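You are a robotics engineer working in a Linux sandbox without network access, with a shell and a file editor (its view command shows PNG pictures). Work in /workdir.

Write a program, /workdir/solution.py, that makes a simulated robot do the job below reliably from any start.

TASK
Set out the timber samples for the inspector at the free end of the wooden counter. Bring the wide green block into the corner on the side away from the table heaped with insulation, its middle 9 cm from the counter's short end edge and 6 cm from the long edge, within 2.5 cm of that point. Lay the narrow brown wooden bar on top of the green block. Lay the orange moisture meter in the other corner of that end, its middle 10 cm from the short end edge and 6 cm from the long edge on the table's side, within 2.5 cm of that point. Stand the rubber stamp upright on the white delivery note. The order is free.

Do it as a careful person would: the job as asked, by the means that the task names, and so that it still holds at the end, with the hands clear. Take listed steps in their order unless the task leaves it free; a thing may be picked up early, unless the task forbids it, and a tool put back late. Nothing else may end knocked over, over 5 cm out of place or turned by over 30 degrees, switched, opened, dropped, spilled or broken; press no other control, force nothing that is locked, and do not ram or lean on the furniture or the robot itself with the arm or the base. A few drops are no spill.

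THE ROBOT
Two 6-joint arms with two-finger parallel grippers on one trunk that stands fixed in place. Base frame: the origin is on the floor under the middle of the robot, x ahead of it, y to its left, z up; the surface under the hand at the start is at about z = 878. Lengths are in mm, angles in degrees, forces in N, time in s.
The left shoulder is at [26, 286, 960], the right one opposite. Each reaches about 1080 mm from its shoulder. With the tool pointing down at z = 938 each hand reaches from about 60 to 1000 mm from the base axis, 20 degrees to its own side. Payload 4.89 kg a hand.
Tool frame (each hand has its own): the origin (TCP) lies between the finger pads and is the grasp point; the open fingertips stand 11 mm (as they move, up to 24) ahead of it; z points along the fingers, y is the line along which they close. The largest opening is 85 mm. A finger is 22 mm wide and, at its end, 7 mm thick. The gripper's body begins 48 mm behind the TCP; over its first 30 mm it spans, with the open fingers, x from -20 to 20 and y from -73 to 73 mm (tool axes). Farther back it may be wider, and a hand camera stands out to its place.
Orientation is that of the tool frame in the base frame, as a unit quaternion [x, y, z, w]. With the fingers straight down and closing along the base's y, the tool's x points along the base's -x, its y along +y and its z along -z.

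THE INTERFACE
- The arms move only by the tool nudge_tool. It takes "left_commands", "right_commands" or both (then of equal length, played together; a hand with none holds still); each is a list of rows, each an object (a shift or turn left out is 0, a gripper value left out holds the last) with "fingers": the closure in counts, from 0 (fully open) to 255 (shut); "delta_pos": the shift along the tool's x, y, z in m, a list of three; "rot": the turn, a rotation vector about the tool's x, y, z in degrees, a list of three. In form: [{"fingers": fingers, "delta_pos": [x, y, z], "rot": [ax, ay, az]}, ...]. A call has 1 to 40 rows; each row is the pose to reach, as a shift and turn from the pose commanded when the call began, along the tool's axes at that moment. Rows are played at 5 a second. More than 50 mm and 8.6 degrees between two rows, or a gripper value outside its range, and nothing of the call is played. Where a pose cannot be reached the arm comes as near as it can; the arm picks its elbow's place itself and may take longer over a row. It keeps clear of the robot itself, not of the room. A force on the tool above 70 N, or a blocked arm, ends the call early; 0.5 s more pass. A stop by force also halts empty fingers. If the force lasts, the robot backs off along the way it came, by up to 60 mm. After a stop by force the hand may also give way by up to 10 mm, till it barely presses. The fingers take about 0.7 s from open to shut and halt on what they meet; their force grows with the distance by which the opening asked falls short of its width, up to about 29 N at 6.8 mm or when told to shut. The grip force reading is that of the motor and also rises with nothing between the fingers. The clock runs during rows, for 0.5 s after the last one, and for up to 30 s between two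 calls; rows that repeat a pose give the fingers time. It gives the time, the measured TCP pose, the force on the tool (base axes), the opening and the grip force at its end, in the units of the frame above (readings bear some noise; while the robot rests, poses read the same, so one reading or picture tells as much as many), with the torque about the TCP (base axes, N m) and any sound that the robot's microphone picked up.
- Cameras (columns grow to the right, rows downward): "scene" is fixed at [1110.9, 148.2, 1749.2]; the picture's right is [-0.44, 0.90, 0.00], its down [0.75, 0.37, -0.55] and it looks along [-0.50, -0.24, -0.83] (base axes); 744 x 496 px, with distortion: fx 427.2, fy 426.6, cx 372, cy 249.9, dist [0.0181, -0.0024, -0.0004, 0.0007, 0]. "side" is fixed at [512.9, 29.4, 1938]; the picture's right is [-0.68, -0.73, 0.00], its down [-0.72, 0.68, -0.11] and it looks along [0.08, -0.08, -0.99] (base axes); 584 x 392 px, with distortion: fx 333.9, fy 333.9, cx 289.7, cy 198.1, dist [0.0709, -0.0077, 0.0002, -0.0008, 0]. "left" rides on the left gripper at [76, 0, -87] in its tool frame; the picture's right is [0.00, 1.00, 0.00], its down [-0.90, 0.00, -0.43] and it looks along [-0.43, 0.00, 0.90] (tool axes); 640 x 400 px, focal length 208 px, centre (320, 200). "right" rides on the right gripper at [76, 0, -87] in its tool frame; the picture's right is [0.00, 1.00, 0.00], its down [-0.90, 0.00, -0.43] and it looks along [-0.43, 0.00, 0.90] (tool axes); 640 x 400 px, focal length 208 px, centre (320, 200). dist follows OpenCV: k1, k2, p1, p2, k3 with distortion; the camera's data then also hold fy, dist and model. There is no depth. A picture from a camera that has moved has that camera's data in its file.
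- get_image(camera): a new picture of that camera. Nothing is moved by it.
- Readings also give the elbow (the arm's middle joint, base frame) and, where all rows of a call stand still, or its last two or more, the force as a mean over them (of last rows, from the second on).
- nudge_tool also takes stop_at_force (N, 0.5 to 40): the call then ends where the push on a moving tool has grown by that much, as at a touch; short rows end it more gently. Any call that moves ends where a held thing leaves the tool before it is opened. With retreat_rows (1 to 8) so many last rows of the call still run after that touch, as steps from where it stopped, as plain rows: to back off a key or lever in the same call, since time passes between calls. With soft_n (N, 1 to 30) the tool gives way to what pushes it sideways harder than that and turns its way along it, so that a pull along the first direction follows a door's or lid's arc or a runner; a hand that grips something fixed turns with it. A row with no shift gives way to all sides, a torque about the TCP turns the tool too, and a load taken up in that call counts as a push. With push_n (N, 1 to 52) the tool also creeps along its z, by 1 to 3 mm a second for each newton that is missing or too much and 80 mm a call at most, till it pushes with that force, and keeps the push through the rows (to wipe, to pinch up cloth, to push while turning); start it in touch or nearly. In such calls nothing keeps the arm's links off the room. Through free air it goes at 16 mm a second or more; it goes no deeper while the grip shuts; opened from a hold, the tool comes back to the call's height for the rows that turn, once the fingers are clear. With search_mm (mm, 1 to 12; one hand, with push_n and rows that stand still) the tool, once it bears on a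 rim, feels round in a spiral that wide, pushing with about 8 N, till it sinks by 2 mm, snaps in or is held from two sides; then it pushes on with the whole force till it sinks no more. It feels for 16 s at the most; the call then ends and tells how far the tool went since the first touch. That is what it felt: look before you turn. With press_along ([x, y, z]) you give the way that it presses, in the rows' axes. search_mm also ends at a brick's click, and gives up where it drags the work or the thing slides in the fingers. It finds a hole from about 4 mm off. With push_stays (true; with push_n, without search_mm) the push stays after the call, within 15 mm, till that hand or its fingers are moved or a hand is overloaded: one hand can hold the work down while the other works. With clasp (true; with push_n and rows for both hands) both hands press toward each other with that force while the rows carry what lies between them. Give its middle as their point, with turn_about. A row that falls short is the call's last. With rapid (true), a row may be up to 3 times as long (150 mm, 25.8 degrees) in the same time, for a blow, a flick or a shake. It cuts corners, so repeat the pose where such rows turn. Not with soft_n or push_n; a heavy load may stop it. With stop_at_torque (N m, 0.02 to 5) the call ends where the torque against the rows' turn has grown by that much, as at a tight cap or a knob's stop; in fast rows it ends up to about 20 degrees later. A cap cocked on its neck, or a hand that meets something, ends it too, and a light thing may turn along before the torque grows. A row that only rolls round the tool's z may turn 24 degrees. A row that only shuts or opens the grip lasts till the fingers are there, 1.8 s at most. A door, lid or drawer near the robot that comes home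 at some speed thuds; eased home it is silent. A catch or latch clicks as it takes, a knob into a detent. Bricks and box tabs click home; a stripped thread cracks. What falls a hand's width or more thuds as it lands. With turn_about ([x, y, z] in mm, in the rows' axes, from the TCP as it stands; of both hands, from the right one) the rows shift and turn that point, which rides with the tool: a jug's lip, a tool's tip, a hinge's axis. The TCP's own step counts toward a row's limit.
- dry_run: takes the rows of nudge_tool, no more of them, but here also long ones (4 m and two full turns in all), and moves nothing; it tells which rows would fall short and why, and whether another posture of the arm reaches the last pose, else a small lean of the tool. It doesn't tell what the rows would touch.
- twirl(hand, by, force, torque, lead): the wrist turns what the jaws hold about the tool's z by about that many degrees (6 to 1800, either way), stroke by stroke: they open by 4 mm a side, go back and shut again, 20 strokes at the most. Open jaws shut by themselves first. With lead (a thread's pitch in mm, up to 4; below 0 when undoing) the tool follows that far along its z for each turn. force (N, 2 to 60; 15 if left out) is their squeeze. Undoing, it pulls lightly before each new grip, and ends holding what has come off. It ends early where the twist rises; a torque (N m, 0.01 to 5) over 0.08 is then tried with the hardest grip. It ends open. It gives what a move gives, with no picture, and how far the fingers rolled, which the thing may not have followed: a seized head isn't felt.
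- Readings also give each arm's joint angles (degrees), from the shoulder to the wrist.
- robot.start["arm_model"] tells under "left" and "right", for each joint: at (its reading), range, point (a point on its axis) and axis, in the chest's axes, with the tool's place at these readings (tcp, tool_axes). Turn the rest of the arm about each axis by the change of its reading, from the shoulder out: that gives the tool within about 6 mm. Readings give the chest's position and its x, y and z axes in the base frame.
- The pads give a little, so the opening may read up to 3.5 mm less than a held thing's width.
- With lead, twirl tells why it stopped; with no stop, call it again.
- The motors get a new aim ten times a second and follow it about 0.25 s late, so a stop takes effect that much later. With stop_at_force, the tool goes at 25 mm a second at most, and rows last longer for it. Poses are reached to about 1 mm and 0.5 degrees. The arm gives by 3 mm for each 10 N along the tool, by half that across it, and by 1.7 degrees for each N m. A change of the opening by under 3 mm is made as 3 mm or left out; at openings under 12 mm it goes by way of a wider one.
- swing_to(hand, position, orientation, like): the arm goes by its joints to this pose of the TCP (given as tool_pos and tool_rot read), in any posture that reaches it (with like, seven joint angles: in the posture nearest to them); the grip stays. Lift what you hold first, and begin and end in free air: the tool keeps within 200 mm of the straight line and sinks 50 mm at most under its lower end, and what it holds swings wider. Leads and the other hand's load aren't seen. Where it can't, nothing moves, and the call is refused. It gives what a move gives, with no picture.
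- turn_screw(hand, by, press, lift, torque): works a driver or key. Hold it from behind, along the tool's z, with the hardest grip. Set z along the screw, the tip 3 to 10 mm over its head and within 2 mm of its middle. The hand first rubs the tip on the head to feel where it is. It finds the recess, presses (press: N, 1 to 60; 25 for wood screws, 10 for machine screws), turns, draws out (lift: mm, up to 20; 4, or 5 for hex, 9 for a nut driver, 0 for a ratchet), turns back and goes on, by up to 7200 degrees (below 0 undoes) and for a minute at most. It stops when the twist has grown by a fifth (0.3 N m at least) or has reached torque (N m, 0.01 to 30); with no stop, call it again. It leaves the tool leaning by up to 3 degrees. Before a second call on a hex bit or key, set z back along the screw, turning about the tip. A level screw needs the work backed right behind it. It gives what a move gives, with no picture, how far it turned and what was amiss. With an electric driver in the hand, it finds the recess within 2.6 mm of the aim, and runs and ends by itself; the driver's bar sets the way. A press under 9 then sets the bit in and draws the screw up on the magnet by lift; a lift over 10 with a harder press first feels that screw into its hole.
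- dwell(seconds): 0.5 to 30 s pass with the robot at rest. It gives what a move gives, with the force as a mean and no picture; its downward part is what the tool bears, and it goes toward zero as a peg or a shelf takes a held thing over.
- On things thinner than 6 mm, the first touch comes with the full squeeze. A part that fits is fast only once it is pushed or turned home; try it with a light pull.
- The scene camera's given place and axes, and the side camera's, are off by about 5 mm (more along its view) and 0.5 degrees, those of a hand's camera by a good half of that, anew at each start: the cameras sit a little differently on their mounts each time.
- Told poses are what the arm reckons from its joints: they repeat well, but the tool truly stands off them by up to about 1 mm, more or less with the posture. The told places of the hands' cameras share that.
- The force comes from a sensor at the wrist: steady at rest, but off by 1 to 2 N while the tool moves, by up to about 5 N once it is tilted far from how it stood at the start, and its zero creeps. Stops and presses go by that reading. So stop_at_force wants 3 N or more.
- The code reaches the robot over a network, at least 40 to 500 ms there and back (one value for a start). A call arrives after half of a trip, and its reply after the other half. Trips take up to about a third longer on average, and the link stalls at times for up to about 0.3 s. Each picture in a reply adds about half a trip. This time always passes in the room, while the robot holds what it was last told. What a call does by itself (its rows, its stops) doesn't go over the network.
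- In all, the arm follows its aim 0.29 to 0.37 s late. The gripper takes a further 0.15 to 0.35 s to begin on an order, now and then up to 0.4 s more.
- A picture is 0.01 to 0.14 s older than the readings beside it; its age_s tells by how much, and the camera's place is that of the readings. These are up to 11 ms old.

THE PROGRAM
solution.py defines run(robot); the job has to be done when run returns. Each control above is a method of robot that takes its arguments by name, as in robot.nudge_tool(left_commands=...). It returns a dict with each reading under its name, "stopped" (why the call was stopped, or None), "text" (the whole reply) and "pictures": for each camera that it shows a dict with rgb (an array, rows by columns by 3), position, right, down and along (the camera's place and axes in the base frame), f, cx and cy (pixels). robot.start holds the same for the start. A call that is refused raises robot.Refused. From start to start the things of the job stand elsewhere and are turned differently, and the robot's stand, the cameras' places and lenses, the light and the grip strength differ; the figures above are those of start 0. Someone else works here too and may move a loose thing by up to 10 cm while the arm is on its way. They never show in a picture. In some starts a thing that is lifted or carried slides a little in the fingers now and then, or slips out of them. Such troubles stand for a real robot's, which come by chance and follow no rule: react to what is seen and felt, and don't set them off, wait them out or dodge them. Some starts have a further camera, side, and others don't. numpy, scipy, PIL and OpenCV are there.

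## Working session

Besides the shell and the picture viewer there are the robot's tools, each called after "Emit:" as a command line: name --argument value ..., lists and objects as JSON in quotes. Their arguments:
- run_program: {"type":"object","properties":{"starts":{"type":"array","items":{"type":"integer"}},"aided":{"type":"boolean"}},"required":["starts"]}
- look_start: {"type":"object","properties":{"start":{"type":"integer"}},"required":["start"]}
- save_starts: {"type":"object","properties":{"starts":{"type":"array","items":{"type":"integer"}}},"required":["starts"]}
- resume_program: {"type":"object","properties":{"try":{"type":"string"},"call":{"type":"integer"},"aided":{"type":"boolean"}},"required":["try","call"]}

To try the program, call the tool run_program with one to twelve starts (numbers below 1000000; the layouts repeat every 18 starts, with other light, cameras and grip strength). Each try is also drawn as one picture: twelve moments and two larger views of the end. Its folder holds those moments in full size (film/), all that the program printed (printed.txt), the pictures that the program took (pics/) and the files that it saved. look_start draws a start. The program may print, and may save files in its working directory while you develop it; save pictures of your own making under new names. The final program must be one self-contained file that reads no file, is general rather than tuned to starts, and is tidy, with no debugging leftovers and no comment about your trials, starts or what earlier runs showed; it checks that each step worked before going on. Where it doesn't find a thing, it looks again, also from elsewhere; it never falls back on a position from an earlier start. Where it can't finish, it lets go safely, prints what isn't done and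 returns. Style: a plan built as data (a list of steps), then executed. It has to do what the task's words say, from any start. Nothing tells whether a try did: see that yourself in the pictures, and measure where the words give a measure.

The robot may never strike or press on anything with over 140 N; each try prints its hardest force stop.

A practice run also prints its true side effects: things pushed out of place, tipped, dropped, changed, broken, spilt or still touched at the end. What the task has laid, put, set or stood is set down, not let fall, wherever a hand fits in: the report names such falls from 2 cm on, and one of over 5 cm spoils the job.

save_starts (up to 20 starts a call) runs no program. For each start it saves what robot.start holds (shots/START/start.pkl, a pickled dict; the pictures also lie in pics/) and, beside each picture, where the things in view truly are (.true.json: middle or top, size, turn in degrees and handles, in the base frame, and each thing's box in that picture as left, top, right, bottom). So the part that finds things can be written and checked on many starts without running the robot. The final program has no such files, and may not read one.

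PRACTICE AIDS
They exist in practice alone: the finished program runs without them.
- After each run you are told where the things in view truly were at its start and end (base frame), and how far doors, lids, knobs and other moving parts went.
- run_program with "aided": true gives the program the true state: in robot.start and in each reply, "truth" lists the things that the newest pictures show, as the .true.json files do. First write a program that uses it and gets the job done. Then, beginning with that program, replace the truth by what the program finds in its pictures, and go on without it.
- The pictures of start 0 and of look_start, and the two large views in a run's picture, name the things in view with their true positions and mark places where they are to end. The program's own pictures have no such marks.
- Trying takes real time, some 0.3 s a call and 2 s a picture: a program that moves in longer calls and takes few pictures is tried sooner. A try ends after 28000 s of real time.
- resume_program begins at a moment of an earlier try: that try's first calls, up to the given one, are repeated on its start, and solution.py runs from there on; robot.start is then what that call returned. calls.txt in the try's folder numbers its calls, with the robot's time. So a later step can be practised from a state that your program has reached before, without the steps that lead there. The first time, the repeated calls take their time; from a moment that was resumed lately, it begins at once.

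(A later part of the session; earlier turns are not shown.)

Emit:
run_program --starts '[20,21,23,24,25,26,27,28,29,30,31,32]' --aided true

```text
start 20: the program ran to its end; ended at 273 s after 124 calls; force stops 0; side effects: none; picture: runs/006_start20/film.png
truly, at the start (base frame, mm): moisture meter middle [846.0, 119.0, 892.0], turned 0.0 degrees; counter frame middle [587.0, 754.0, 439.0], turned -90.0 degrees; rubber stamp middle [276.0, 69.0, 917.0], turned 91.0 degrees; delivery note middle [620.0, 10.0, 878.0], its own corners [[431.0, 90.0, 878.0], [527.0, -173.0, 878.0], [809.0, -70.0, 878.0], [713.0, 193.0, 878.0]], 100% lying open; treated block middle [300.0, 325.0, 897.0], turned -90.0 degrees; rough cleat middle [741.0, 312.0, 897.0], turned 93.0 degrees; flooring plank middle [400.0, 685.0, 927.0], turned -83.0 degrees; moisture meter power switch middle [846.0, 79.0, 922.0], turned to -0.0 degrees (shut 0.0, open 50.0); flooring plank middle [410.0, 725.0, 941.0], turned -85.0 degrees
truly, at the end (base frame, mm): moisture meter middle [863.0, -99.0, 892.0], turned 0.0 degrees; counter frame middle [587.0, 754.0, 439.0], turned -90.0 degrees; rubber stamp middle [619.0, 11.0, 917.0], turned 96.0 degrees; delivery note middle [620.0, 10.0, 878.0], its own corners [[431.0, 90.0, 878.0], [527.0, -173.0, 878.0], [809.0, -70.0, 878.0], [713.0, 193.0, 878.0]], 100% lying open; treated block middle [315.0, -109.0, 897.0], turned -90.0 degrees; rough cleat middle [314.0, -108.0, 935.0], turned 90.0 degrees; flooring plank middle [390.0, 730.0, 955.0], turned -83.0 degrees; flooring plank middle [410.0, 725.0, 941.0], turned -85.0 degrees; flooring plank middle [400.0, 685.0, 927.0], turned -83.0 degrees
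truly, parts that move: moisture meter power switch turns from 0 (shut) to 50 (open) degrees: -0 at the start, -0 to -0 on the way, -0 at the end
#16 carry stamp right gap 70 from [276, 69, 946] yaw 61 tilt 0 roll 0 n=4 zmax 962 -> [620, 10, 879] yaw 95 (0.2s)
#34 drag block left gap 0 from [300, 325, 940] yaw 0 tilt 0 roll 0 n=13 zmax 940 -> [310, 93, 878] yaw -90 (1.4s)
#70 push block right gap 57.0 from [310, 205, 906] yaw 90 tilt 0 roll 0 n=2 zmax 906 -> [310, -110, 878] yaw -90 (1.0s)
#83 carry bar left gap 68 from [741, 312, 910] yaw -87 tilt 0 roll 0 n=5 zmax 963 -> [315, -109, 916] yaw 90 (0.1s)
#99 carry meter left gap 85 from [846, 124, 904] yaw -90 tilt 30 roll 0 n=4 zmax 919 -> [864, -100, 878] yaw 90 (0.3s)

start 21: the program ran to its end; ended at 285 s after 123 calls; force stops 0; side effects: none; picture: runs/006_start21/film.png
truly, at the start (base frame, mm): moisture meter middle [901.0, 172.0, 892.0], turned 0.0 degrees; counter frame middle [637.0, 753.0, 439.0], turned -90.0 degrees; rubber stamp middle [321.0, 142.0, 917.0], turned 72.0 degrees; delivery note middle [670.0, 10.0, 878.0], its own corners [[481.0, 90.0, 878.0], [577.0, -173.0, 878.0], [859.0, -70.0, 878.0], [763.0, 193.0, 878.0]], 100% lying open; treated block middle [613.0, 288.0, 897.0], turned -90.0 degrees; rough cleat middle [827.0, 309.0, 897.0], turned -162.0 degrees; flooring plank middle [450.0, 685.0, 927.0], turned -83.0 degrees; flooring plank middle [460.0, 725.0, 941.0], turned -85.0 degrees; flooring plank middle [440.0, 730.0, 955.0], turned -83.0 degrees
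truly, at the end (base frame, mm): moisture meter middle [914.0, -99.0, 892.0], turned 30.0 degrees; counter frame middle [637.0, 753.0, 439.0], turned -90.0 degrees; rubber stamp middle [668.0, 15.0, 917.0], turned 56.0 degrees; delivery note middle [673.0, 9.0, 878.0], its own corners [[482.0, 85.0, 878.0], [585.0, -176.0, 878.0], [864.0, -66.0, 878.0], [762.0, 194.0, 878.0]], 100% lying open; treated block middle [366.0, -111.0, 897.0], turned -90.0 degrees; rough cleat middle [367.0, -111.0, 935.0], turned -90.0 degrees; flooring plank middle [440.0, 730.0, 955.0], turned -83.0 degrees; flooring plank middle [460.0, 725.0, 941.0], turned -85.0 degrees; flooring plank middle [450.0, 685.0, 927.0], turned -83.0 degrees; flooring plank middle [410.0, 1030.0, 899.0], turned -87.0 degrees
truly, parts that move: moisture meter power switch turns from 0 (shut) to 50 (open) degrees: -0 at the start, -0 to -0 on the way, -0 at the end
#14 carry stamp left gap 70 from [321, 142, 946] yaw -18 tilt 0 roll 0 n=4 zmax 962 -> [670, 10, 879] yaw 65 (0.2s)
#30 drag block left gap 0 from [627, 288, 940] yaw 0 tilt 0 roll 0 n=16 zmax 940 -> [360, 89, 878] yaw -90 (3.4s)
#72 push block right gap 57.0 from [363, 204, 906] yaw 90 tilt 0 roll 0 n=2 zmax 906 -> [363, -110, 878] yaw -90 (1.0s)
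#84 carry bar left gap 68 from [827, 309, 910] yaw 18 tilt 0 roll 0 n=5 zmax 963 -> [366, -111, 916] yaw -90 (0.1s)
#100 carry meter left gap 85 from [901, 177, 904] yaw 90 tilt 30 roll 0 n=4 zmax 919 -> [914, -100, 878] yaw 120 (0.3s)

start 23: the program ran to its end; ended at 263 s after 115 calls; force stops 0; side effects: none; picture: runs/006_start23/film.png
truly, at the start (base frame, mm): moisture meter middle [983.0, 19.0, 892.0], turned 0.0 degrees; counter frame middle [687.0, 603.0, 439.0], turned -90.0 degrees; rubber stamp middle [418.0, -295.0, 917.0], turned -123.0 degrees; delivery note middle [720.0, -140.0, 878.0], its own corners [[531.0, -60.0, 878.0], [627.0, -323.0, 878.0], [909.0, -220.0, 878.0], [813.0, 43.0, 878.0]], 100% lying open; treated block middle [463.0, -140.0, 897.0], turned -90.0 degrees; rough cleat middle [825.0, 125.0, 897.0], turned -40.0 degrees
truly, at the end (base frame, mm): moisture meter middle [964.0, -251.0, 892.0], turned 165.0 degrees; counter frame middle [687.0, 603.0, 439.0], turned -90.0 degrees; rubber stamp middle [720.0, -139.0, 917.0], turned -130.0 degrees; delivery note middle [720.0, -140.0, 878.0], its own corners [[531.0, -60.0, 878.0], [627.0, -323.0, 878.0], [909.0, -220.0, 878.0], [813.0, 43.0, 878.0]], 100% lying open; treated block middle [410.0, -260.0, 897.0], turned -90.0 degrees; rough cleat middle [409.0, -260.0, 935.0], turned -90.0 degrees; flooring plank middle [490.0, 580.0, 955.0], turned -83.0 degrees; flooring plank middle [510.0, 575.0, 941.0], turned -85.0 degrees; flooring plank middle [500.0, 535.0, 927.0], turned -83.0 degrees; flooring plank middle [440.0, 900.0, 913.0], turned -87.0 degrees; flooring plank middle [460.0, 880.0, 899.0], turned -87.0 degrees
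truly, parts that move: moisture meter power switch turns from 0 (shut) to 50 (open) degrees: -0 at the start, -0 to -0 on the way, -0 at the end
#15 carry stamp right gap 70 from [418, -295, 946] yaw -3 tilt 0 roll 0 n=5 zmax 962 -> [720, -140, 879] yaw -130 (0.3s)
#34 push block left gap 57.0 from [463, -29, 906] yaw -90 tilt 0 roll 0 n=2 zmax 906 -> [463, -260, 878] yaw -90 (1.0s)
#47 push block right gap 70 from [538, -260, 903] yaw 0 tilt 0 roll 0 n=2 zmax 903 -> [410, -260, 878] yaw -90 (0.7s)
#60 carry bar left gap 68 from [825, 125, 910] yaw -40 tilt 0 roll 0 n=5 zmax 963 -> [410, -260, 916] yaw -90 (0.1s)
#76 carry meter left gap 85 from [981, 36, 907] yaw -79 tilt 38 roll 5 n=4 zmax 922 -> [900, 64, 878] yaw -150 (0.4s)
#92 carry meter right gap 85 from [899, 63, 904] yaw 24 tilt 22 roll 0 n=4 zmax 919 -> [964, -250, 878] yaw -105 (0.3s)

start 24: the program ran to its end; ended at 296 s after 124 calls; force stops 0; side effects: none; picture: runs/006_start24/film.png
truly, at the start (base frame, mm): moisture meter middle [1027.0, 241.0, 892.0], turned 0.0 degrees; counter frame middle [737.0, 603.0, 439.0], turned -90.0 degrees; rubber stamp middle [553.0, -290.0, 917.0], turned 95.0 degrees; delivery note middle [770.0, -140.0, 878.0], its own corners [[581.0, -60.0, 878.0], [677.0, -323.0, 878.0], [959.0, -220.0, 878.0], [863.0, 43.0, 878.0]], 100% lying open; treated block middle [471.0, 45.0, 897.0], turned -90.0 degrees; rough cleat middle [858.0, 125.0, 897.0], turned 106.0 degrees; flooring plank middle [550.0, 535.0, 927.0], turned -83.0 degrees; flooring plank middle [560.0, 575.0, 941.0], turned -85.0 degrees; flooring plank middle [540.0, 580.0, 955.0], turned -83.0 degrees
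truly, at the end (base frame, mm): moisture meter middle [1015.0, -250.0, 892.0], turned 151.0 degrees; counter frame middle [737.0, 603.0, 439.0], turned -90.0 degrees; rubber stamp middle [770.0, -140.0, 917.0], turned 94.0 degrees; delivery note middle [770.0, -140.0, 878.0], its own corners [[581.0, -60.0, 878.0], [677.0, -323.0, 878.0], [959.0, -220.0, 878.0], [863.0, 43.0, 878.0]], 100% lying open; treated block middle [460.0, -261.0, 897.0], turned -90.0 degrees; rough cleat middle [460.0, -261.0, 935.0], turned 90.0 degrees; flooring plank middle [540.0, 580.0, 955.0], turned -83.0 degrees; flooring plank middle [560.0, 575.0, 941.0], turned -85.0 degrees; flooring plank middle [550.0, 535.0, 927.0], turned -83.0 degrees; flooring plank middle [490.0, 900.0, 913.0], turned -87.0 degrees; flooring plank middle [510.0, 880.0, 899.0], turned -87.0 degrees; flooring plank middle [500.0, 895.0, 885.0], turned -87.0 degrees
truly, parts that move: moisture meter power switch turns from 0 (shut) to 50 (open) degrees: -0 at the start, -0 to -0 on the way, -0 at the end
#17 carry stamp right gap 70 from [553, -290, 946] yaw 5 tilt 0 roll 0 n=4 zmax 962 -> [770, -140, 879] yaw 95 (0.2s)
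#34 drag block left gap 0 from [471, 45, 940] yaw 0 tilt 0 roll 0 n=6 zmax 940 -> [461, -54, 878] yaw -90 (1.5s)
#57 push block right gap 57.0 from [460, 57, 906] yaw 90 tilt 0 roll 0 n=2 zmax 906 -> [460, -260, 878] yaw -90 (0.9s)
#71 carry bar left gap 68 from [858, 125, 910] yaw -74 tilt 0 roll 0 n=5 zmax 963 -> [460, -261, 916] yaw 90 (0.1s)
#87 carry meter left gap 85 from [1024, 246, 909] yaw -82 tilt 39 roll 9 n=4 zmax 924 -> [860, 110, 878] yaw 180 (0.3s)
#102 carry meter right gap 85 from [856, 111, 904] yaw -9 tilt 30 roll 0 n=4 zmax 919 -> [1014, -250, 878] yaw -120 (0.4s)

start 25: the program ran to its end; ended at 276 s after 128 calls; force stops 0; side effects: none; picture: runs/006_start25/film.png
truly, at the start (base frame, mm): moisture meter middle [927.0, 499.0, 892.0], turned 0.0 degrees; counter frame middle [637.0, 703.0, 439.0], turned -90.0 degrees; rubber stamp middle [426.0, -66.0, 917.0], turned 90.0 degrees; delivery note middle [670.0, -40.0, 878.0], its own corners [[481.0, 40.0, 878.0], [577.0, -223.0, 878.0], [859.0, -120.0, 878.0], [763.0, 143.0, 878.0]], 100% lying open; treated block middle [391.0, 120.0, 897.0], turned -90.0 degrees; rough cleat middle [716.0, 226.0, 897.0], turned -88.0 degrees; flooring plank middle [440.0, 680.0, 955.0], turned -83.0 degrees; flooring plank middle [460.0, 675.0, 941.0], turned -85.0 degrees; flooring plank middle [450.0, 635.0, 927.0], turned -83.0 degrees; flooring plank middle [410.0, 980.0, 899.0], turned -87.0 degrees; flooring plank middle [390.0, 1000.0, 913.0], turned -87.0 degrees; flooring plank middle [400.0, 995.0, 885.0], turned -87.0 degrees
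truly, at the end (base frame, mm): moisture meter middle [914.0, -151.0, 892.0], turned -179.0 degrees; counter frame middle [637.0, 703.0, 439.0], turned -90.0 degrees; rubber stamp middle [671.0, -40.0, 917.0], turned 95.0 degrees; delivery note middle [670.0, -40.0, 878.0], its own corners [[481.0, 40.0, 878.0], [577.0, -223.0, 878.0], [859.0, -120.0, 878.0], [763.0, 143.0, 878.0]], 100% lying open; treated block middle [363.0, -161.0, 897.0], turned -90.0 degrees; rough cleat middle [363.0, -162.0, 935.0], turned -90.0 degrees; flooring plank middle [440.0, 680.0, 955.0], turned -83.0 degrees; flooring plank middle [460.0, 675.0, 941.0], turned -85.0 degrees; flooring plank middle [450.0, 635.0, 927.0], turned -83.0 degrees; flooring plank middle [410.0, 980.0, 899.0], turned -87.0 degrees; flooring plank middle [390.0, 1000.0, 913.0], turned -87.0 degrees; flooring plank middle [400.0, 995.0, 885.0], turned -87.0 degrees
truly, parts that move: moisture meter power switch turns from 0 (shut) to 50 (open) degrees: -0 at the start, -0 to -0 on the way, -0 at the end
#17 carry stamp right gap 70 from [426, -66, 946] yaw 30 tilt 0 roll 0 n=4 zmax 962 -> [670, -40, 879] yaw 95 (0.1s)
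#34 drag block left gap 0 from [391, 120, 940] yaw 0 tilt 0 roll 0 n=5 zmax 940 -> [361, 40, 878] yaw -90 (1.4s)
#54 push block right gap 57.0 from [361, 153, 906] yaw 90 tilt 0 roll 0 n=2 zmax 906 -> [361, -160, 878] yaw -90 (1.1s)
#66 carry bar left gap 68 from [716, 226, 910] yaw -88 tilt 0 roll 0 n=5 zmax 963 -> [363, -161, 916] yaw -90 (0.1s)
#82 carry meter left gap 85 from [927, 499, 903] yaw -90 tilt 0 roll 0 n=4 zmax 918 -> [760, 210, 878] yaw 180 (0.4s)
   MOVED meter [927. 499. 878.] 90 -> [919. 556. 878.] 90
meter: it is no longer between the fingers; looking again
#90 carry meter left gap 85 from [919, 556, 903] yaw -90 tilt 0 roll 0 n=4 zmax 918 -> [760, 210, 878] yaw 180 (0.4s)
#106 carry meter right gap 85 from [757, 209, 904] yaw 0 tilt 22 roll 0 n=4 zmax 919 -> [914, -150, 878] yaw -90 (0.3s)

start 26: the program ran to its end; ended at 282 s after 123 calls; force stops 0; side effects: none; picture: runs/006_start26/film.png
truly, at the start (base frame, mm): moisture meter middle [709.0, 218.0, 892.0], turned 0.0 degrees; counter frame middle [637.0, 703.0, 439.0], turned -90.0 degrees; rubber stamp middle [338.0, -22.0, 917.0], turned 170.0 degrees; delivery note middle [670.0, -40.0, 878.0], its own corners [[481.0, 40.0, 878.0], [577.0, -223.0, 878.0], [859.0, -120.0, 878.0], [763.0, 143.0, 878.0]], 100% lying open; treated block middle [408.0, 195.0, 897.0], turned -90.0 degrees; rough cleat middle [844.0, 226.0, 897.0], turned 101.0 degrees; moisture meter power switch middle [709.0, 178.0, 922.0], turned to -0.0 degrees (shut 0.0, open 50.0); flooring plank middle [450.0, 635.0, 927.0], turned -83.0 degrees; flooring plank middle [460.0, 675.0, 941.0], turned -85.0 degrees; flooring plank middle [440.0, 680.0, 955.0], turned -83.0 degrees
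truly, at the end (base frame, mm): moisture meter middle [913.0, -150.0, 892.0], turned -15.0 degrees; counter frame middle [637.0, 703.0, 439.0], turned -90.0 degrees; rubber stamp middle [670.0, -40.0, 917.0], turned 171.0 degrees; delivery note middle [670.0, -40.0, 878.0], its own corners [[481.0, 40.0, 878.0], [577.0, -223.0, 878.0], [859.0, -120.0, 878.0], [763.0, 143.0, 878.0]], 100% lying open; treated block middle [361.0, -160.0, 897.0], turned -90.0 degrees; rough cleat middle [361.0, -161.0, 935.0], turned 90.0 degrees; flooring plank middle [440.0, 680.0, 955.0], turned -83.0 degrees; flooring plank middle [460.0, 675.0, 941.0], turned -85.0 degrees; flooring plank middle [450.0, 635.0, 927.0], turned -83.0 degrees; flooring plank middle [410.0, 980.0, 899.0], turned -87.0 degrees; flooring plank middle [390.0, 1000.0, 913.0], turned -87.0 degrees; flooring plank middle [400.0, 995.0, 885.0], turned -87.0 degrees
truly, parts that move: moisture meter power switch turns from 0 (shut) to 50 (open) degrees: -0 at the start, -0 to -0 on the way, -0 at the end
#14 carry stamp left gap 70 from [338, -22, 946] yaw -40 tilt 0 roll 0 n=4 zmax 962 -> [670, -40, 879] yaw 170 (0.2s)
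#30 drag block left gap 0 from [408, 140, 940] yaw 0 tilt 0 roll 0 n=9 zmax 940 -> [408, 47, 878] yaw -90 (1.8s)
#58 push block right gap 57.0 from [408, 161, 906] yaw 90 tilt 0 roll 0 n=2 zmax 906 -> [408, -160, 878] yaw -90 (1.3s)
#69 push block right gap 70 from [484, -161, 903] yaw 0 tilt 0 roll 0 n=2 zmax 903 -> [360, -161, 878] yaw -90 (0.7s)
#82 carry bar left gap 68 from [844, 226, 910] yaw -79 tilt 0 roll 0 n=6 zmax 993 -> [361, -160, 916] yaw 90 (0.4s)
#101 carry meter right gap 85 from [709, 228, 903] yaw 90 tilt 12 roll 0 n=4 zmax 918 -> [914, -150, 878] yaw 75 (0.3s)

start 27: the program ran to its end; ended at 337 s after 159 calls; force stops 0; side effects: spec sheet was pushed out of place; picture: runs/006_start27/film.png
truly, at the start (base frame, mm): moisture meter middle [911.0, 274.0, 892.0], turned 0.0 degrees; counter frame middle [687.0, 753.0, 439.0], turned -90.0 degrees; rubber stamp middle [471.0, -152.0, 917.0], turned -68.0 degrees; delivery note middle [720.0, 10.0, 878.0], its own corners [[531.0, 90.0, 878.0], [627.0, -173.0, 878.0], [909.0, -70.0, 878.0], [813.0, 193.0, 878.0]], 100% lying open; treated block middle [389.0, 41.0, 897.0], turned -90.0 degrees; rough cleat middle [833.0, 317.0, 897.0], turned -83.0 degrees; moisture meter power switch middle [911.0, 233.0, 922.0], turned to -0.0 degrees (shut 0.0, open 50.0); flooring plank middle [500.0, 685.0, 927.0], turned -83.0 degrees
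truly, at the end (base frame, mm): moisture meter middle [964.0, -101.0, 892.0], turned 45.0 degrees; counter frame middle [687.0, 753.0, 439.0], turned -90.0 degrees; rubber stamp middle [827.0, 26.0, 917.0], turned -59.0 degrees; delivery note middle [826.0, 27.0, 878.0], its own corners [[621.0, 13.0, 878.0], [826.0, -178.0, 878.0], [1031.0, 41.0, 878.0], [826.0, 232.0, 878.0]], 100% lying open; treated block middle [409.0, -111.0, 897.0], turned -90.0 degrees; rough cleat middle [409.0, -112.0, 935.0], turned -90.0 degrees; flooring plank middle [490.0, 730.0, 955.0], turned -83.0 degrees; flooring plank middle [510.0, 725.0, 941.0], turned -85.0 degrees; flooring plank middle [500.0, 685.0, 927.0], turned -83.0 degrees
truly, parts that move: moisture meter power switch turns from 0 (shut) to 50 (open) degrees: -0 at the start, -0 to -0 on the way, -0 at the end
#15 carry stamp right gap 70 from [471, -152, 946] yaw 22 tilt 0 roll 0 n=4 zmax 962 -> [720, 10, 879] yaw -70 (0.1s)
   MOVED note [720.  10. 878.] 20 -> [822.  35. 878.] 37
#32 carry stamp left gap 70 from [717, 8, 946] yaw -32 tilt 0 roll 0 n=4 zmax 962 -> [822, 35, 879] yaw -68 (0.2s)
#48 push block left gap 70 from [314, 41, 903] yaw 0 tilt 0 roll 0 n=2 zmax 903 -> [410, 41, 878] yaw -90 (0.8s)
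#60 push block right gap 57.0 from [411, 152, 906] yaw 90 tilt 0 roll 0 n=2 zmax 906 -> [411, -110, 878] yaw -90 (0.9s)
#72 carry bar left gap 68 from [831, 332, 910] yaw -83 tilt 0 roll 0 n=5 zmax 963 -> [409, -111, 916] yaw -90 (0.1s)
   STOP 78 stopped in row 20 (left hand): the held thing left the tool; the commanded pose is now the measured one
bar: stopped in row 20 (left hand): the held thing left the tool; the commanded pose is now the measured one; looking again
   MOVED note [822.  35. 878.] 37 -> [826.  27. 878.] 47
   MOVED bar [622. 100. 916.] -85 -> [660. 149. 878.] -88
   MOVED stamp [823.  34. 878.] -68 -> [827.  26. 878.] -59
#88 carry bar right gap 68 from [660, 149, 910] yaw 92 tilt 0 roll 0 n=5 zmax 963 -> [409, -111, 916] yaw -90 (0.1s)
   STOP 94 stopped in row 8 (right hand): the held thing left the tool; the commanded pose is now the measured one
bar: stopped in row 8 (right hand): the held thing left the tool; the commanded pose is now the measured one; looking again
   MOVED bar [581.  68. 916.] -89 -> [616. 105. 878.] -88
#103 carry bar right gap 68 from [616, 105, 910] yaw 92 tilt 0 roll 0 n=5 zmax 963 -> [409, -111, 916] yaw -90 (0.1s)
   STOP 109 stopped in row 9 (right hand): the held thing left the tool; the commanded pose is now the measured one
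bar: stopped in row 9 (right hand): the held thing left the tool; the commanded pose is now the measured one; looking again
   MOVED bar [532.  21. 916.] -89 -> [555.  52. 878.] -93
#118 carry bar right gap 68 from [555, 52, 910] yaw 87 tilt 0 roll 0 n=5 zmax 963 -> [409, -111, 916] yaw -90 (0.1s)
#135 carry meter left gap 85 from [911, 280, 904] yaw 90 tilt 38 roll 0 n=5 zmax 919 -> [964, -100, 878] yaw 135 (0.4s)

start 28: the program ran to its end; ended at 337 s after 155 calls; force stops 0; side effects: none; picture: runs/006_start28/film.png
truly, at the start (base frame, mm): moisture meter middle [888.0, 220.0, 892.0], turned 0.0 degrees; counter frame middle [687.0, 703.0, 439.0], turned -90.0 degrees; rubber stamp middle [424.0, -102.0, 917.0], turned 111.0 degrees; delivery note middle [720.0, -40.0, 878.0], its own corners [[531.0, 40.0, 878.0], [627.0, -223.0, 878.0], [909.0, -120.0, 878.0], [813.0, 143.0, 878.0]], 100% lying open; treated block middle [420.0, 65.0, 897.0], turned -90.0 degrees; rough cleat middle [666.0, 224.0, 897.0], turned -39.0 degrees; moisture meter power switch middle [888.0, 179.0, 922.0], turned to -0.0 degrees (shut 0.0, open 50.0); flooring plank middle [500.0, 635.0, 927.0], turned -83.0 degrees
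truly, at the end (base frame, mm): moisture meter middle [964.0, -148.0, 892.0], turned 165.0 degrees; counter frame middle [687.0, 703.0, 439.0], turned -90.0 degrees; rubber stamp middle [720.0, -41.0, 917.0], turned 110.0 degrees; delivery note middle [720.0, -40.0, 878.0], its own corners [[531.0, 40.0, 878.0], [627.0, -223.0, 878.0], [909.0, -120.0, 878.0], [813.0, 143.0, 878.0]], 100% lying open; treated block middle [411.0, -160.0, 897.0], turned -90.0 degrees; rough cleat middle [410.0, -159.0, 935.0], turned -90.0 degrees; flooring plank middle [490.0, 680.0, 955.0], turned -83.0 degrees; flooring plank middle [510.0, 675.0, 941.0], turned -85.0 degrees; flooring plank middle [500.0, 635.0, 927.0], turned -83.0 degrees; flooring plank middle [440.0, 1000.0, 913.0], turned -87.0 degrees
truly, parts that move: moisture meter power switch turns from 0 (shut) to 50 (open) degrees: -0 at the start, -0 to -0 on the way, -0 at the end
#14 carry stamp left gap 70 from [424, -102, 946] yaw -39 tilt 0 roll 0 n=4 zmax 962 -> [720, -40, 879] yaw 110 (0.2s)
#30 drag block left gap 0 from [420, 65, 940] yaw 0 tilt 0 roll 0 n=2 zmax 940 -> [411, 45, 878] yaw -90 (1.2s)
#44 push block right gap 57.0 from [411, 157, 906] yaw 90 tilt 0 roll 0 n=2 zmax 906 -> [411, -160, 878] yaw -90 (1.1s)
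   MOVED block [ 410. -161.  878.] -90 -> [ 400. -161.  878.] -90
#55 push block right gap 70 from [324, -161, 903] yaw 0 tilt 0 roll 0 n=2 zmax 903 -> [410, -161, 878] yaw -90 (0.6s)
plan bar None
Not done: lay the brown bar on the green block: no clear way to move the bar was found
#67 carry meter left gap 85 from [888, 220, 903] yaw -90 tilt 0 roll 0 n=5 zmax 978 -> [496, 74, 878] yaw 60 (1.1s)
#84 carry meter right gap 85 from [503, 88, 904] yaw 60 tilt 22 roll 0 n=6 zmax 949 -> [964, -150, 878] yaw -105 (1.7s)
#102 drag bar left gap 0 from [693, 202, 940] yaw -39 tilt 0 roll 0 n=4 zmax 940 -> [705, 193, 878] yaw -39 (0.9s)
#119 push bar left gap 22 from [674, 152, 910] yaw 52 tilt 0 roll 0 n=2 zmax 910 -> [736, 231, 878] yaw -38 (1.0s)
#130 carry bar left gap 68 from [735, 231, 910] yaw -38 tilt 0 roll 0 n=5 zmax 963 -> [411, -160, 916] yaw -90 (0.3s)

start 29: the program ran to its end; ended at 289 s after 156 calls; force stops 0; side effects: none; picture: runs/006_start29/film.png
truly, at the start (base frame, mm): moisture meter middle [890.0, 528.0, 892.0], turned 0.0 degrees; counter frame middle [587.0, 754.0, 439.0], turned -90.0 degrees; rubber stamp middle [302.0, 49.0, 917.0], turned -131.0 degrees; delivery note middle [620.0, 10.0, 878.0], its own corners [[431.0, 90.0, 878.0], [527.0, -173.0, 878.0], [809.0, -70.0, 878.0], [713.0, 193.0, 878.0]], 100% lying open; treated block middle [290.0, 318.0, 897.0], turned -90.0 degrees; rough cleat middle [640.0, 280.0, 897.0], turned -64.0 degrees; flooring plank middle [400.0, 685.0, 927.0], turned -83.0 degrees; flooring plank middle [410.0, 725.0, 941.0], turned -85.0 degrees; flooring plank middle [390.0, 730.0, 955.0], turned -83.0 degrees
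truly, at the end (base frame, mm): moisture meter middle [866.0, -98.0, 892.0], turned 15.0 degrees; counter frame middle [587.0, 754.0, 439.0], turned -90.0 degrees; rubber stamp middle [620.0, 10.0, 917.0], turned -128.0 degrees; delivery note middle [620.0, 10.0, 878.0], its own corners [[429.0, 86.0, 878.0], [531.0, -175.0, 878.0], [810.0, -66.0, 878.0], [709.0, 195.0, 878.0]], 100% lying open; treated block middle [312.0, -109.0, 897.0], turned -90.0 degrees; rough cleat middle [312.0, -108.0, 935.0], turned -90.0 degrees; flooring plank middle [390.0, 730.0, 955.0], turned -83.0 degrees; flooring plank middle [410.0, 725.0, 941.0], turned -85.0 degrees; flooring plank middle [400.0, 685.0, 927.0], turned -83.0 degrees; flooring plank middle [360.0, 1030.0, 899.0], turned -87.0 degrees
truly, parts that move: moisture meter power switch turns from 0 (shut) to 50 (open) degrees: -0 at the start, -0 to -0 on the way, -0 at the end
#17 carry stamp right gap 70 from [302, 49, 946] yaw 49 tilt 0 roll 0 n=4 zmax 962 -> [620, 10, 879] yaw -130 (0.2s)
#35 drag block left gap 0 from [291, 318, 940] yaw 0 tilt 0 roll 0 n=13 zmax 940 -> [310, 89, 878] yaw -90 (1.2s)
#71 push block right gap 57.0 from [310, 201, 906] yaw 90 tilt 0 roll 0 n=2 zmax 906 -> [310, -110, 878] yaw -90 (1.0s)
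#84 carry bar left gap 68 from [640, 280, 910] yaw -64 tilt 0 roll 0 n=5 zmax 963 -> [312, -109, 916] yaw -90 (0.3s)
   STOP 90 stopped in row 7 (left hand): the held thing left the tool; the commanded pose is now the measured one
bar: stopped in row 7 (left hand): the held thing left the tool; the commanded pose is now the measured one; looking again
   MOVED bar [611. 182. 916.] -74 -> [625. 231. 878.] -69
#99 carry bar left gap 68 from [625, 231, 910] yaw -69 tilt 0 roll 0 n=5 zmax 963 -> [312, -109, 916] yaw -90 (0.1s)
   STOP 105 stopped in row 8 (left hand): the held thing left the tool; the commanded pose is now the measured one
bar: stopped in row 8 (left hand): the held thing left the tool; the commanded pose is now the measured one; looking again
   MOVED bar [563. 128. 916.] -74 -> [572. 160. 878.] -75
#114 carry bar left gap 68 from [572, 160, 910] yaw -75 tilt 0 roll 0 n=5 zmax 963 -> [312, -109, 916] yaw -90 (0.1s)
#131 carry meter left gap 85 from [890, 532, 904] yaw 90 tilt 22 roll 0 n=4 zmax 919 -> [864, -100, 878] yaw 105 (0.3s)

start 30: the program ran to its end; ended at 288 s after 137 calls; force stops 0; side effects: none; picture: runs/006_start30/film.png
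truly, at the start (base frame, mm): moisture meter middle [883.0, 314.0, 892.0], turned 0.0 degrees; counter frame middle [687.0, 603.0, 439.0], turned -90.0 degrees; rubber stamp middle [493.0, -15.0, 917.0], turned 77.0 degrees; delivery note middle [720.0, -140.0, 878.0], its own corners [[531.0, -60.0, 878.0], [627.0, -323.0, 878.0], [909.0, -220.0, 878.0], [813.0, 43.0, 878.0]], 100% lying open; treated block middle [399.0, -193.0, 897.0], turned -90.0 degrees; rough cleat middle [685.0, 187.0, 897.0], turned 2.0 degrees; flooring plank middle [490.0, 580.0, 955.0], turned -83.0 degrees; flooring plank middle [510.0, 575.0, 941.0], turned -85.0 degrees; flooring plank middle [500.0, 535.0, 927.0], turned -83.0 degrees; flooring plank middle [460.0, 880.0, 899.0], turned -87.0 degrees; flooring plank middle [440.0, 900.0, 913.0], turned -87.0 degrees
truly, at the end (base frame, mm): moisture meter middle [964.0, -250.0, 892.0], turned 150.0 degrees; counter frame middle [687.0, 603.0, 439.0], turned -90.0 degrees; rubber stamp middle [720.0, -140.0, 917.0], turned 79.0 degrees; delivery note middle [720.0, -140.0, 878.0], its own corners [[531.0, -60.0, 878.0], [627.0, -323.0, 878.0], [909.0, -221.0, 878.0], [813.0, 43.0, 878.0]], 100% lying open; treated block middle [410.0, -258.0, 897.0], turned -87.0 degrees; rough cleat middle [410.0, -258.0, 935.0], turned -87.0 degrees; flooring plank middle [490.0, 580.0, 955.0], turned -83.0 degrees; flooring plank middle [510.0, 575.0, 941.0], turned -85.0 degrees; flooring plank middle [500.0, 535.0, 927.0], turned -83.0 degrees; flooring plank middle [440.0, 900.0, 913.0], turned -87.0 degrees; flooring plank middle [460.0, 880.0, 899.0], turned -87.0 degrees
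truly, parts that move: moisture meter power switch turns from 0 (shut) to 50 (open) degrees: -0 at the start, -0 to -0 on the way, -0 at the end
#15 carry stamp left gap 70 from [493, -15, 946] yaw -43 tilt 0 roll 0 n=4 zmax 962 -> [720, -140, 879] yaw 80 (0.1s)
#32 drag block right gap 0 from [399, -193, 940] yaw 0 tilt 0 roll 0 n=5 zmax 940 -> [410, -260, 878] yaw -90 (0.7s)
plan bar None
Not done: lay the brown bar on the green block: no clear way to move the bar was found
#51 carry meter left gap 85 from [883, 314, 903] yaw -90 tilt 0 roll 0 n=5 zmax 918 -> [810, 110, 878] yaw -150 (0.4s)
#67 carry meter right gap 85 from [808, 108, 903] yaw 30 tilt 12 roll 0 n=4 zmax 918 -> [964, -250, 878] yaw -120 (0.5s)
#84 drag bar left gap 0 from [685, 187, 940] yaw 2 tilt 0 roll 0 n=4 zmax 940 -> [735, 189, 878] yaw 2 (1.3s)
#99 carry bar left gap 68 from [735, 189, 910] yaw 2 tilt 0 roll 0 n=5 zmax 993 -> [410, -258, 916] yaw -87 (0.3s)
   STOP 104 stopped in row 10 (left hand): the held thing left the tool; the commanded pose is now the measured one
bar: stopped in row 10 (left hand): the held thing left the tool; the commanded pose is now the measured one; looking again
   MOVED bar [734. 189. 916.] 2 -> [735. 190. 878.] 2
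#111 carry bar left gap 68 from [735, 190, 910] yaw 2 tilt 0 roll 0 n=5 zmax 993 -> [410, -258, 916] yaw -87 (0.3s)

start 31: the program ran to its end; ended at 277 s after 134 calls; force stops 0; side effects: none; picture: runs/006_start31/film.png
truly, at the start (base frame, mm): moisture meter middle [971.0, 300.0, 892.0], turned 0.0 degrees; counter frame middle [687.0, 653.0, 439.0], turned -90.0 degrees; rubber stamp middle [434.0, 47.0, 917.0], turned 166.0 degrees; delivery note middle [720.0, -90.0, 878.0], its own corners [[531.0, -10.0, 878.0], [627.0, -273.0, 878.0], [909.0, -170.0, 878.0], [813.0, 93.0, 878.0]], 100% lying open; treated block middle [446.0, 207.0, 897.0], turned -90.0 degrees; rough cleat middle [870.0, 168.0, 897.0], turned 61.0 degrees; flooring plank middle [500.0, 585.0, 927.0], turned -83.0 degrees; flooring plank middle [510.0, 625.0, 941.0], turned -85.0 degrees; flooring plank middle [490.0, 630.0, 955.0], turned -83.0 degrees; moisture meter power switch middle [971.0, 259.0, 922.0], turned to -0.0 degrees (shut 0.0, open 50.0)
truly, at the end (base frame, mm): moisture meter middle [963.0, -201.0, 892.0], turned 165.0 degrees; counter frame middle [687.0, 653.0, 439.0], turned -90.0 degrees; rubber stamp middle [721.0, -88.0, 917.0], turned 170.0 degrees; delivery note middle [720.0, -90.0, 878.0], its own corners [[531.0, -10.0, 878.0], [627.0, -273.0, 878.0], [909.0, -170.0, 878.0], [813.0, 93.0, 878.0]], 100% lying open; treated block middle [411.0, -210.0, 897.0], turned -90.0 degrees; rough cleat middle [412.0, -210.0, 935.0], turned 90.0 degrees; flooring plank middle [490.0, 630.0, 955.0], turned -83.0 degrees; flooring plank middle [510.0, 625.0, 941.0], turned -85.0 degrees; flooring plank middle [500.0, 585.0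, 927.0], turned -83.0 degrees; flooring plank middle [460.0, 930.0, 899.0], turned -87.0 degrees; flooring plank middle [440.0, 950.0, 913.0], turned -87.0 degrees
truly, parts that move: moisture meter power switch turns from 0 (shut) to 50 (open) degrees: -0 at the start, -0 to -0 on the way, -0 at the end
#15 carry stamp right gap 70 from [434, 47, 946] yaw 46 tilt 0 roll 0 n=4 zmax 962 -> [720, -90, 879] yaw 170 (0.2s)
#33 drag block left gap 0 from [419, 179, 940] yaw 0 tilt 0 roll 0 n=12 zmax 940 -> [411, -2, 878] yaw -90 (1.8s)
#67 push block right gap 57.0 from [411, 109, 906] yaw 90 tilt 0 roll 0 n=2 zmax 906 -> [411, -210, 878] yaw -90 (1.0s)
#79 carry bar left gap 68 from [870, 168, 910] yaw 61 tilt 0 roll 0 n=5 zmax 963 -> [411, -210, 916] yaw 90 (0.1s)
#95 carry meter left gap 85 from [970, 300, 907] yaw -90 tilt 9 roll 9 n=4 zmax 922 -> [810, 160, 878] yaw 180 (0.3s)
#112 carry meter right gap 85 from [808, 160, 904] yaw 0 tilt 22 roll 0 n=4 zmax 919 -> [964, -200, 878] yaw -105 (0.3s)

start 32: the program ran to its end; ended at 257 s after 132 calls; force stops 0; side effects: none; picture: runs/006_start32/film.png
truly, at the start (base frame, mm): moisture meter middle [990.0, 383.0, 892.0], turned 0.0 degrees; counter frame middle [687.0, 653.0, 439.0], turned -90.0 degrees; rubber stamp middle [468.0, -270.0, 917.0], turned 167.0 degrees; delivery note middle [720.0, -90.0, 878.0], its own corners [[531.0, -10.0, 878.0], [627.0, -273.0, 878.0], [909.0, -170.0, 878.0], [813.0, 93.0, 878.0]], 100% lying open; treated block middle [438.0, 204.0, 897.0], turned -90.0 degrees; rough cleat middle [738.0, 177.0, 897.0], turned 90.0 degrees
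truly, at the end (base frame, mm): moisture meter middle [965.0, -195.0, 892.0], turned 165.0 degrees; counter frame middle [687.0, 653.0, 439.0], turned -90.0 degrees; rubber stamp middle [722.0, -90.0, 917.0], turned 169.0 degrees; delivery note middle [721.0, -90.0, 878.0], its own corners [[534.0, -6.0, 878.0], [624.0, -271.0, 878.0], [908.0, -175.0, 878.0], [818.0, 90.0, 878.0]], 100% lying open; treated block middle [418.0, -210.0, 897.0], turned -96.0 degrees; rough cleat middle [419.0, -209.0, 935.0], turned 84.0 degrees; flooring plank middle [490.0, 630.0, 955.0], turned -83.0 degrees; flooring plank middle [510.0, 625.0, 941.0], turned -85.0 degrees; flooring plank middle [500.0, 585.0, 927.0], turned -83.0 degrees; flooring plank middle [460.0, 930.0, 899.0], turned -87.0 degrees; flooring plank middle [440.0, 950.0, 913.0], turned -87.0 degrees
truly, parts that move: moisture meter power switch turns from 0 (shut) to 50 (open) degrees: -0 at the start, -0 to -0 on the way, -0 at the end
#14 carry stamp left gap 70 from [468, -270, 946] yaw -43 tilt 0 roll 0 n=4 zmax 962 -> [720, -90, 879] yaw 170 (0.2s)
#30 drag block left gap 0 from [424, 176, 940] yaw 0 tilt 0 roll 0 n=12 zmax 940 -> [411, -8, 878] yaw -90 (1.3s)
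#65 push block right gap 57.0 from [410, 102, 906] yaw 90 tilt 0 roll 0 n=2 zmax 906 -> [410, -210, 878] yaw -90 (0.8s)
   MOVED block [ 410. -211.  878.] -90 -> [ 418. -210.  878.] -96
#78 carry bar left gap 68 from [738, 177, 910] yaw -90 tilt 0 roll 0 n=5 zmax 963 -> [418, -210, 916] yaw 84 (0.2s)
#94 carry meter left gap 85 from [988, 383, 909] yaw -90 tilt 13 roll 13 n=4 zmax 924 -> [810, 160, 878] yaw 180 (0.3s)
#110 carry meter right gap 85 from [808, 160, 904] yaw 0 tilt 22 roll 0 n=4 zmax 919 -> [964, -200, 878] yaw -105 (0.2s)
```

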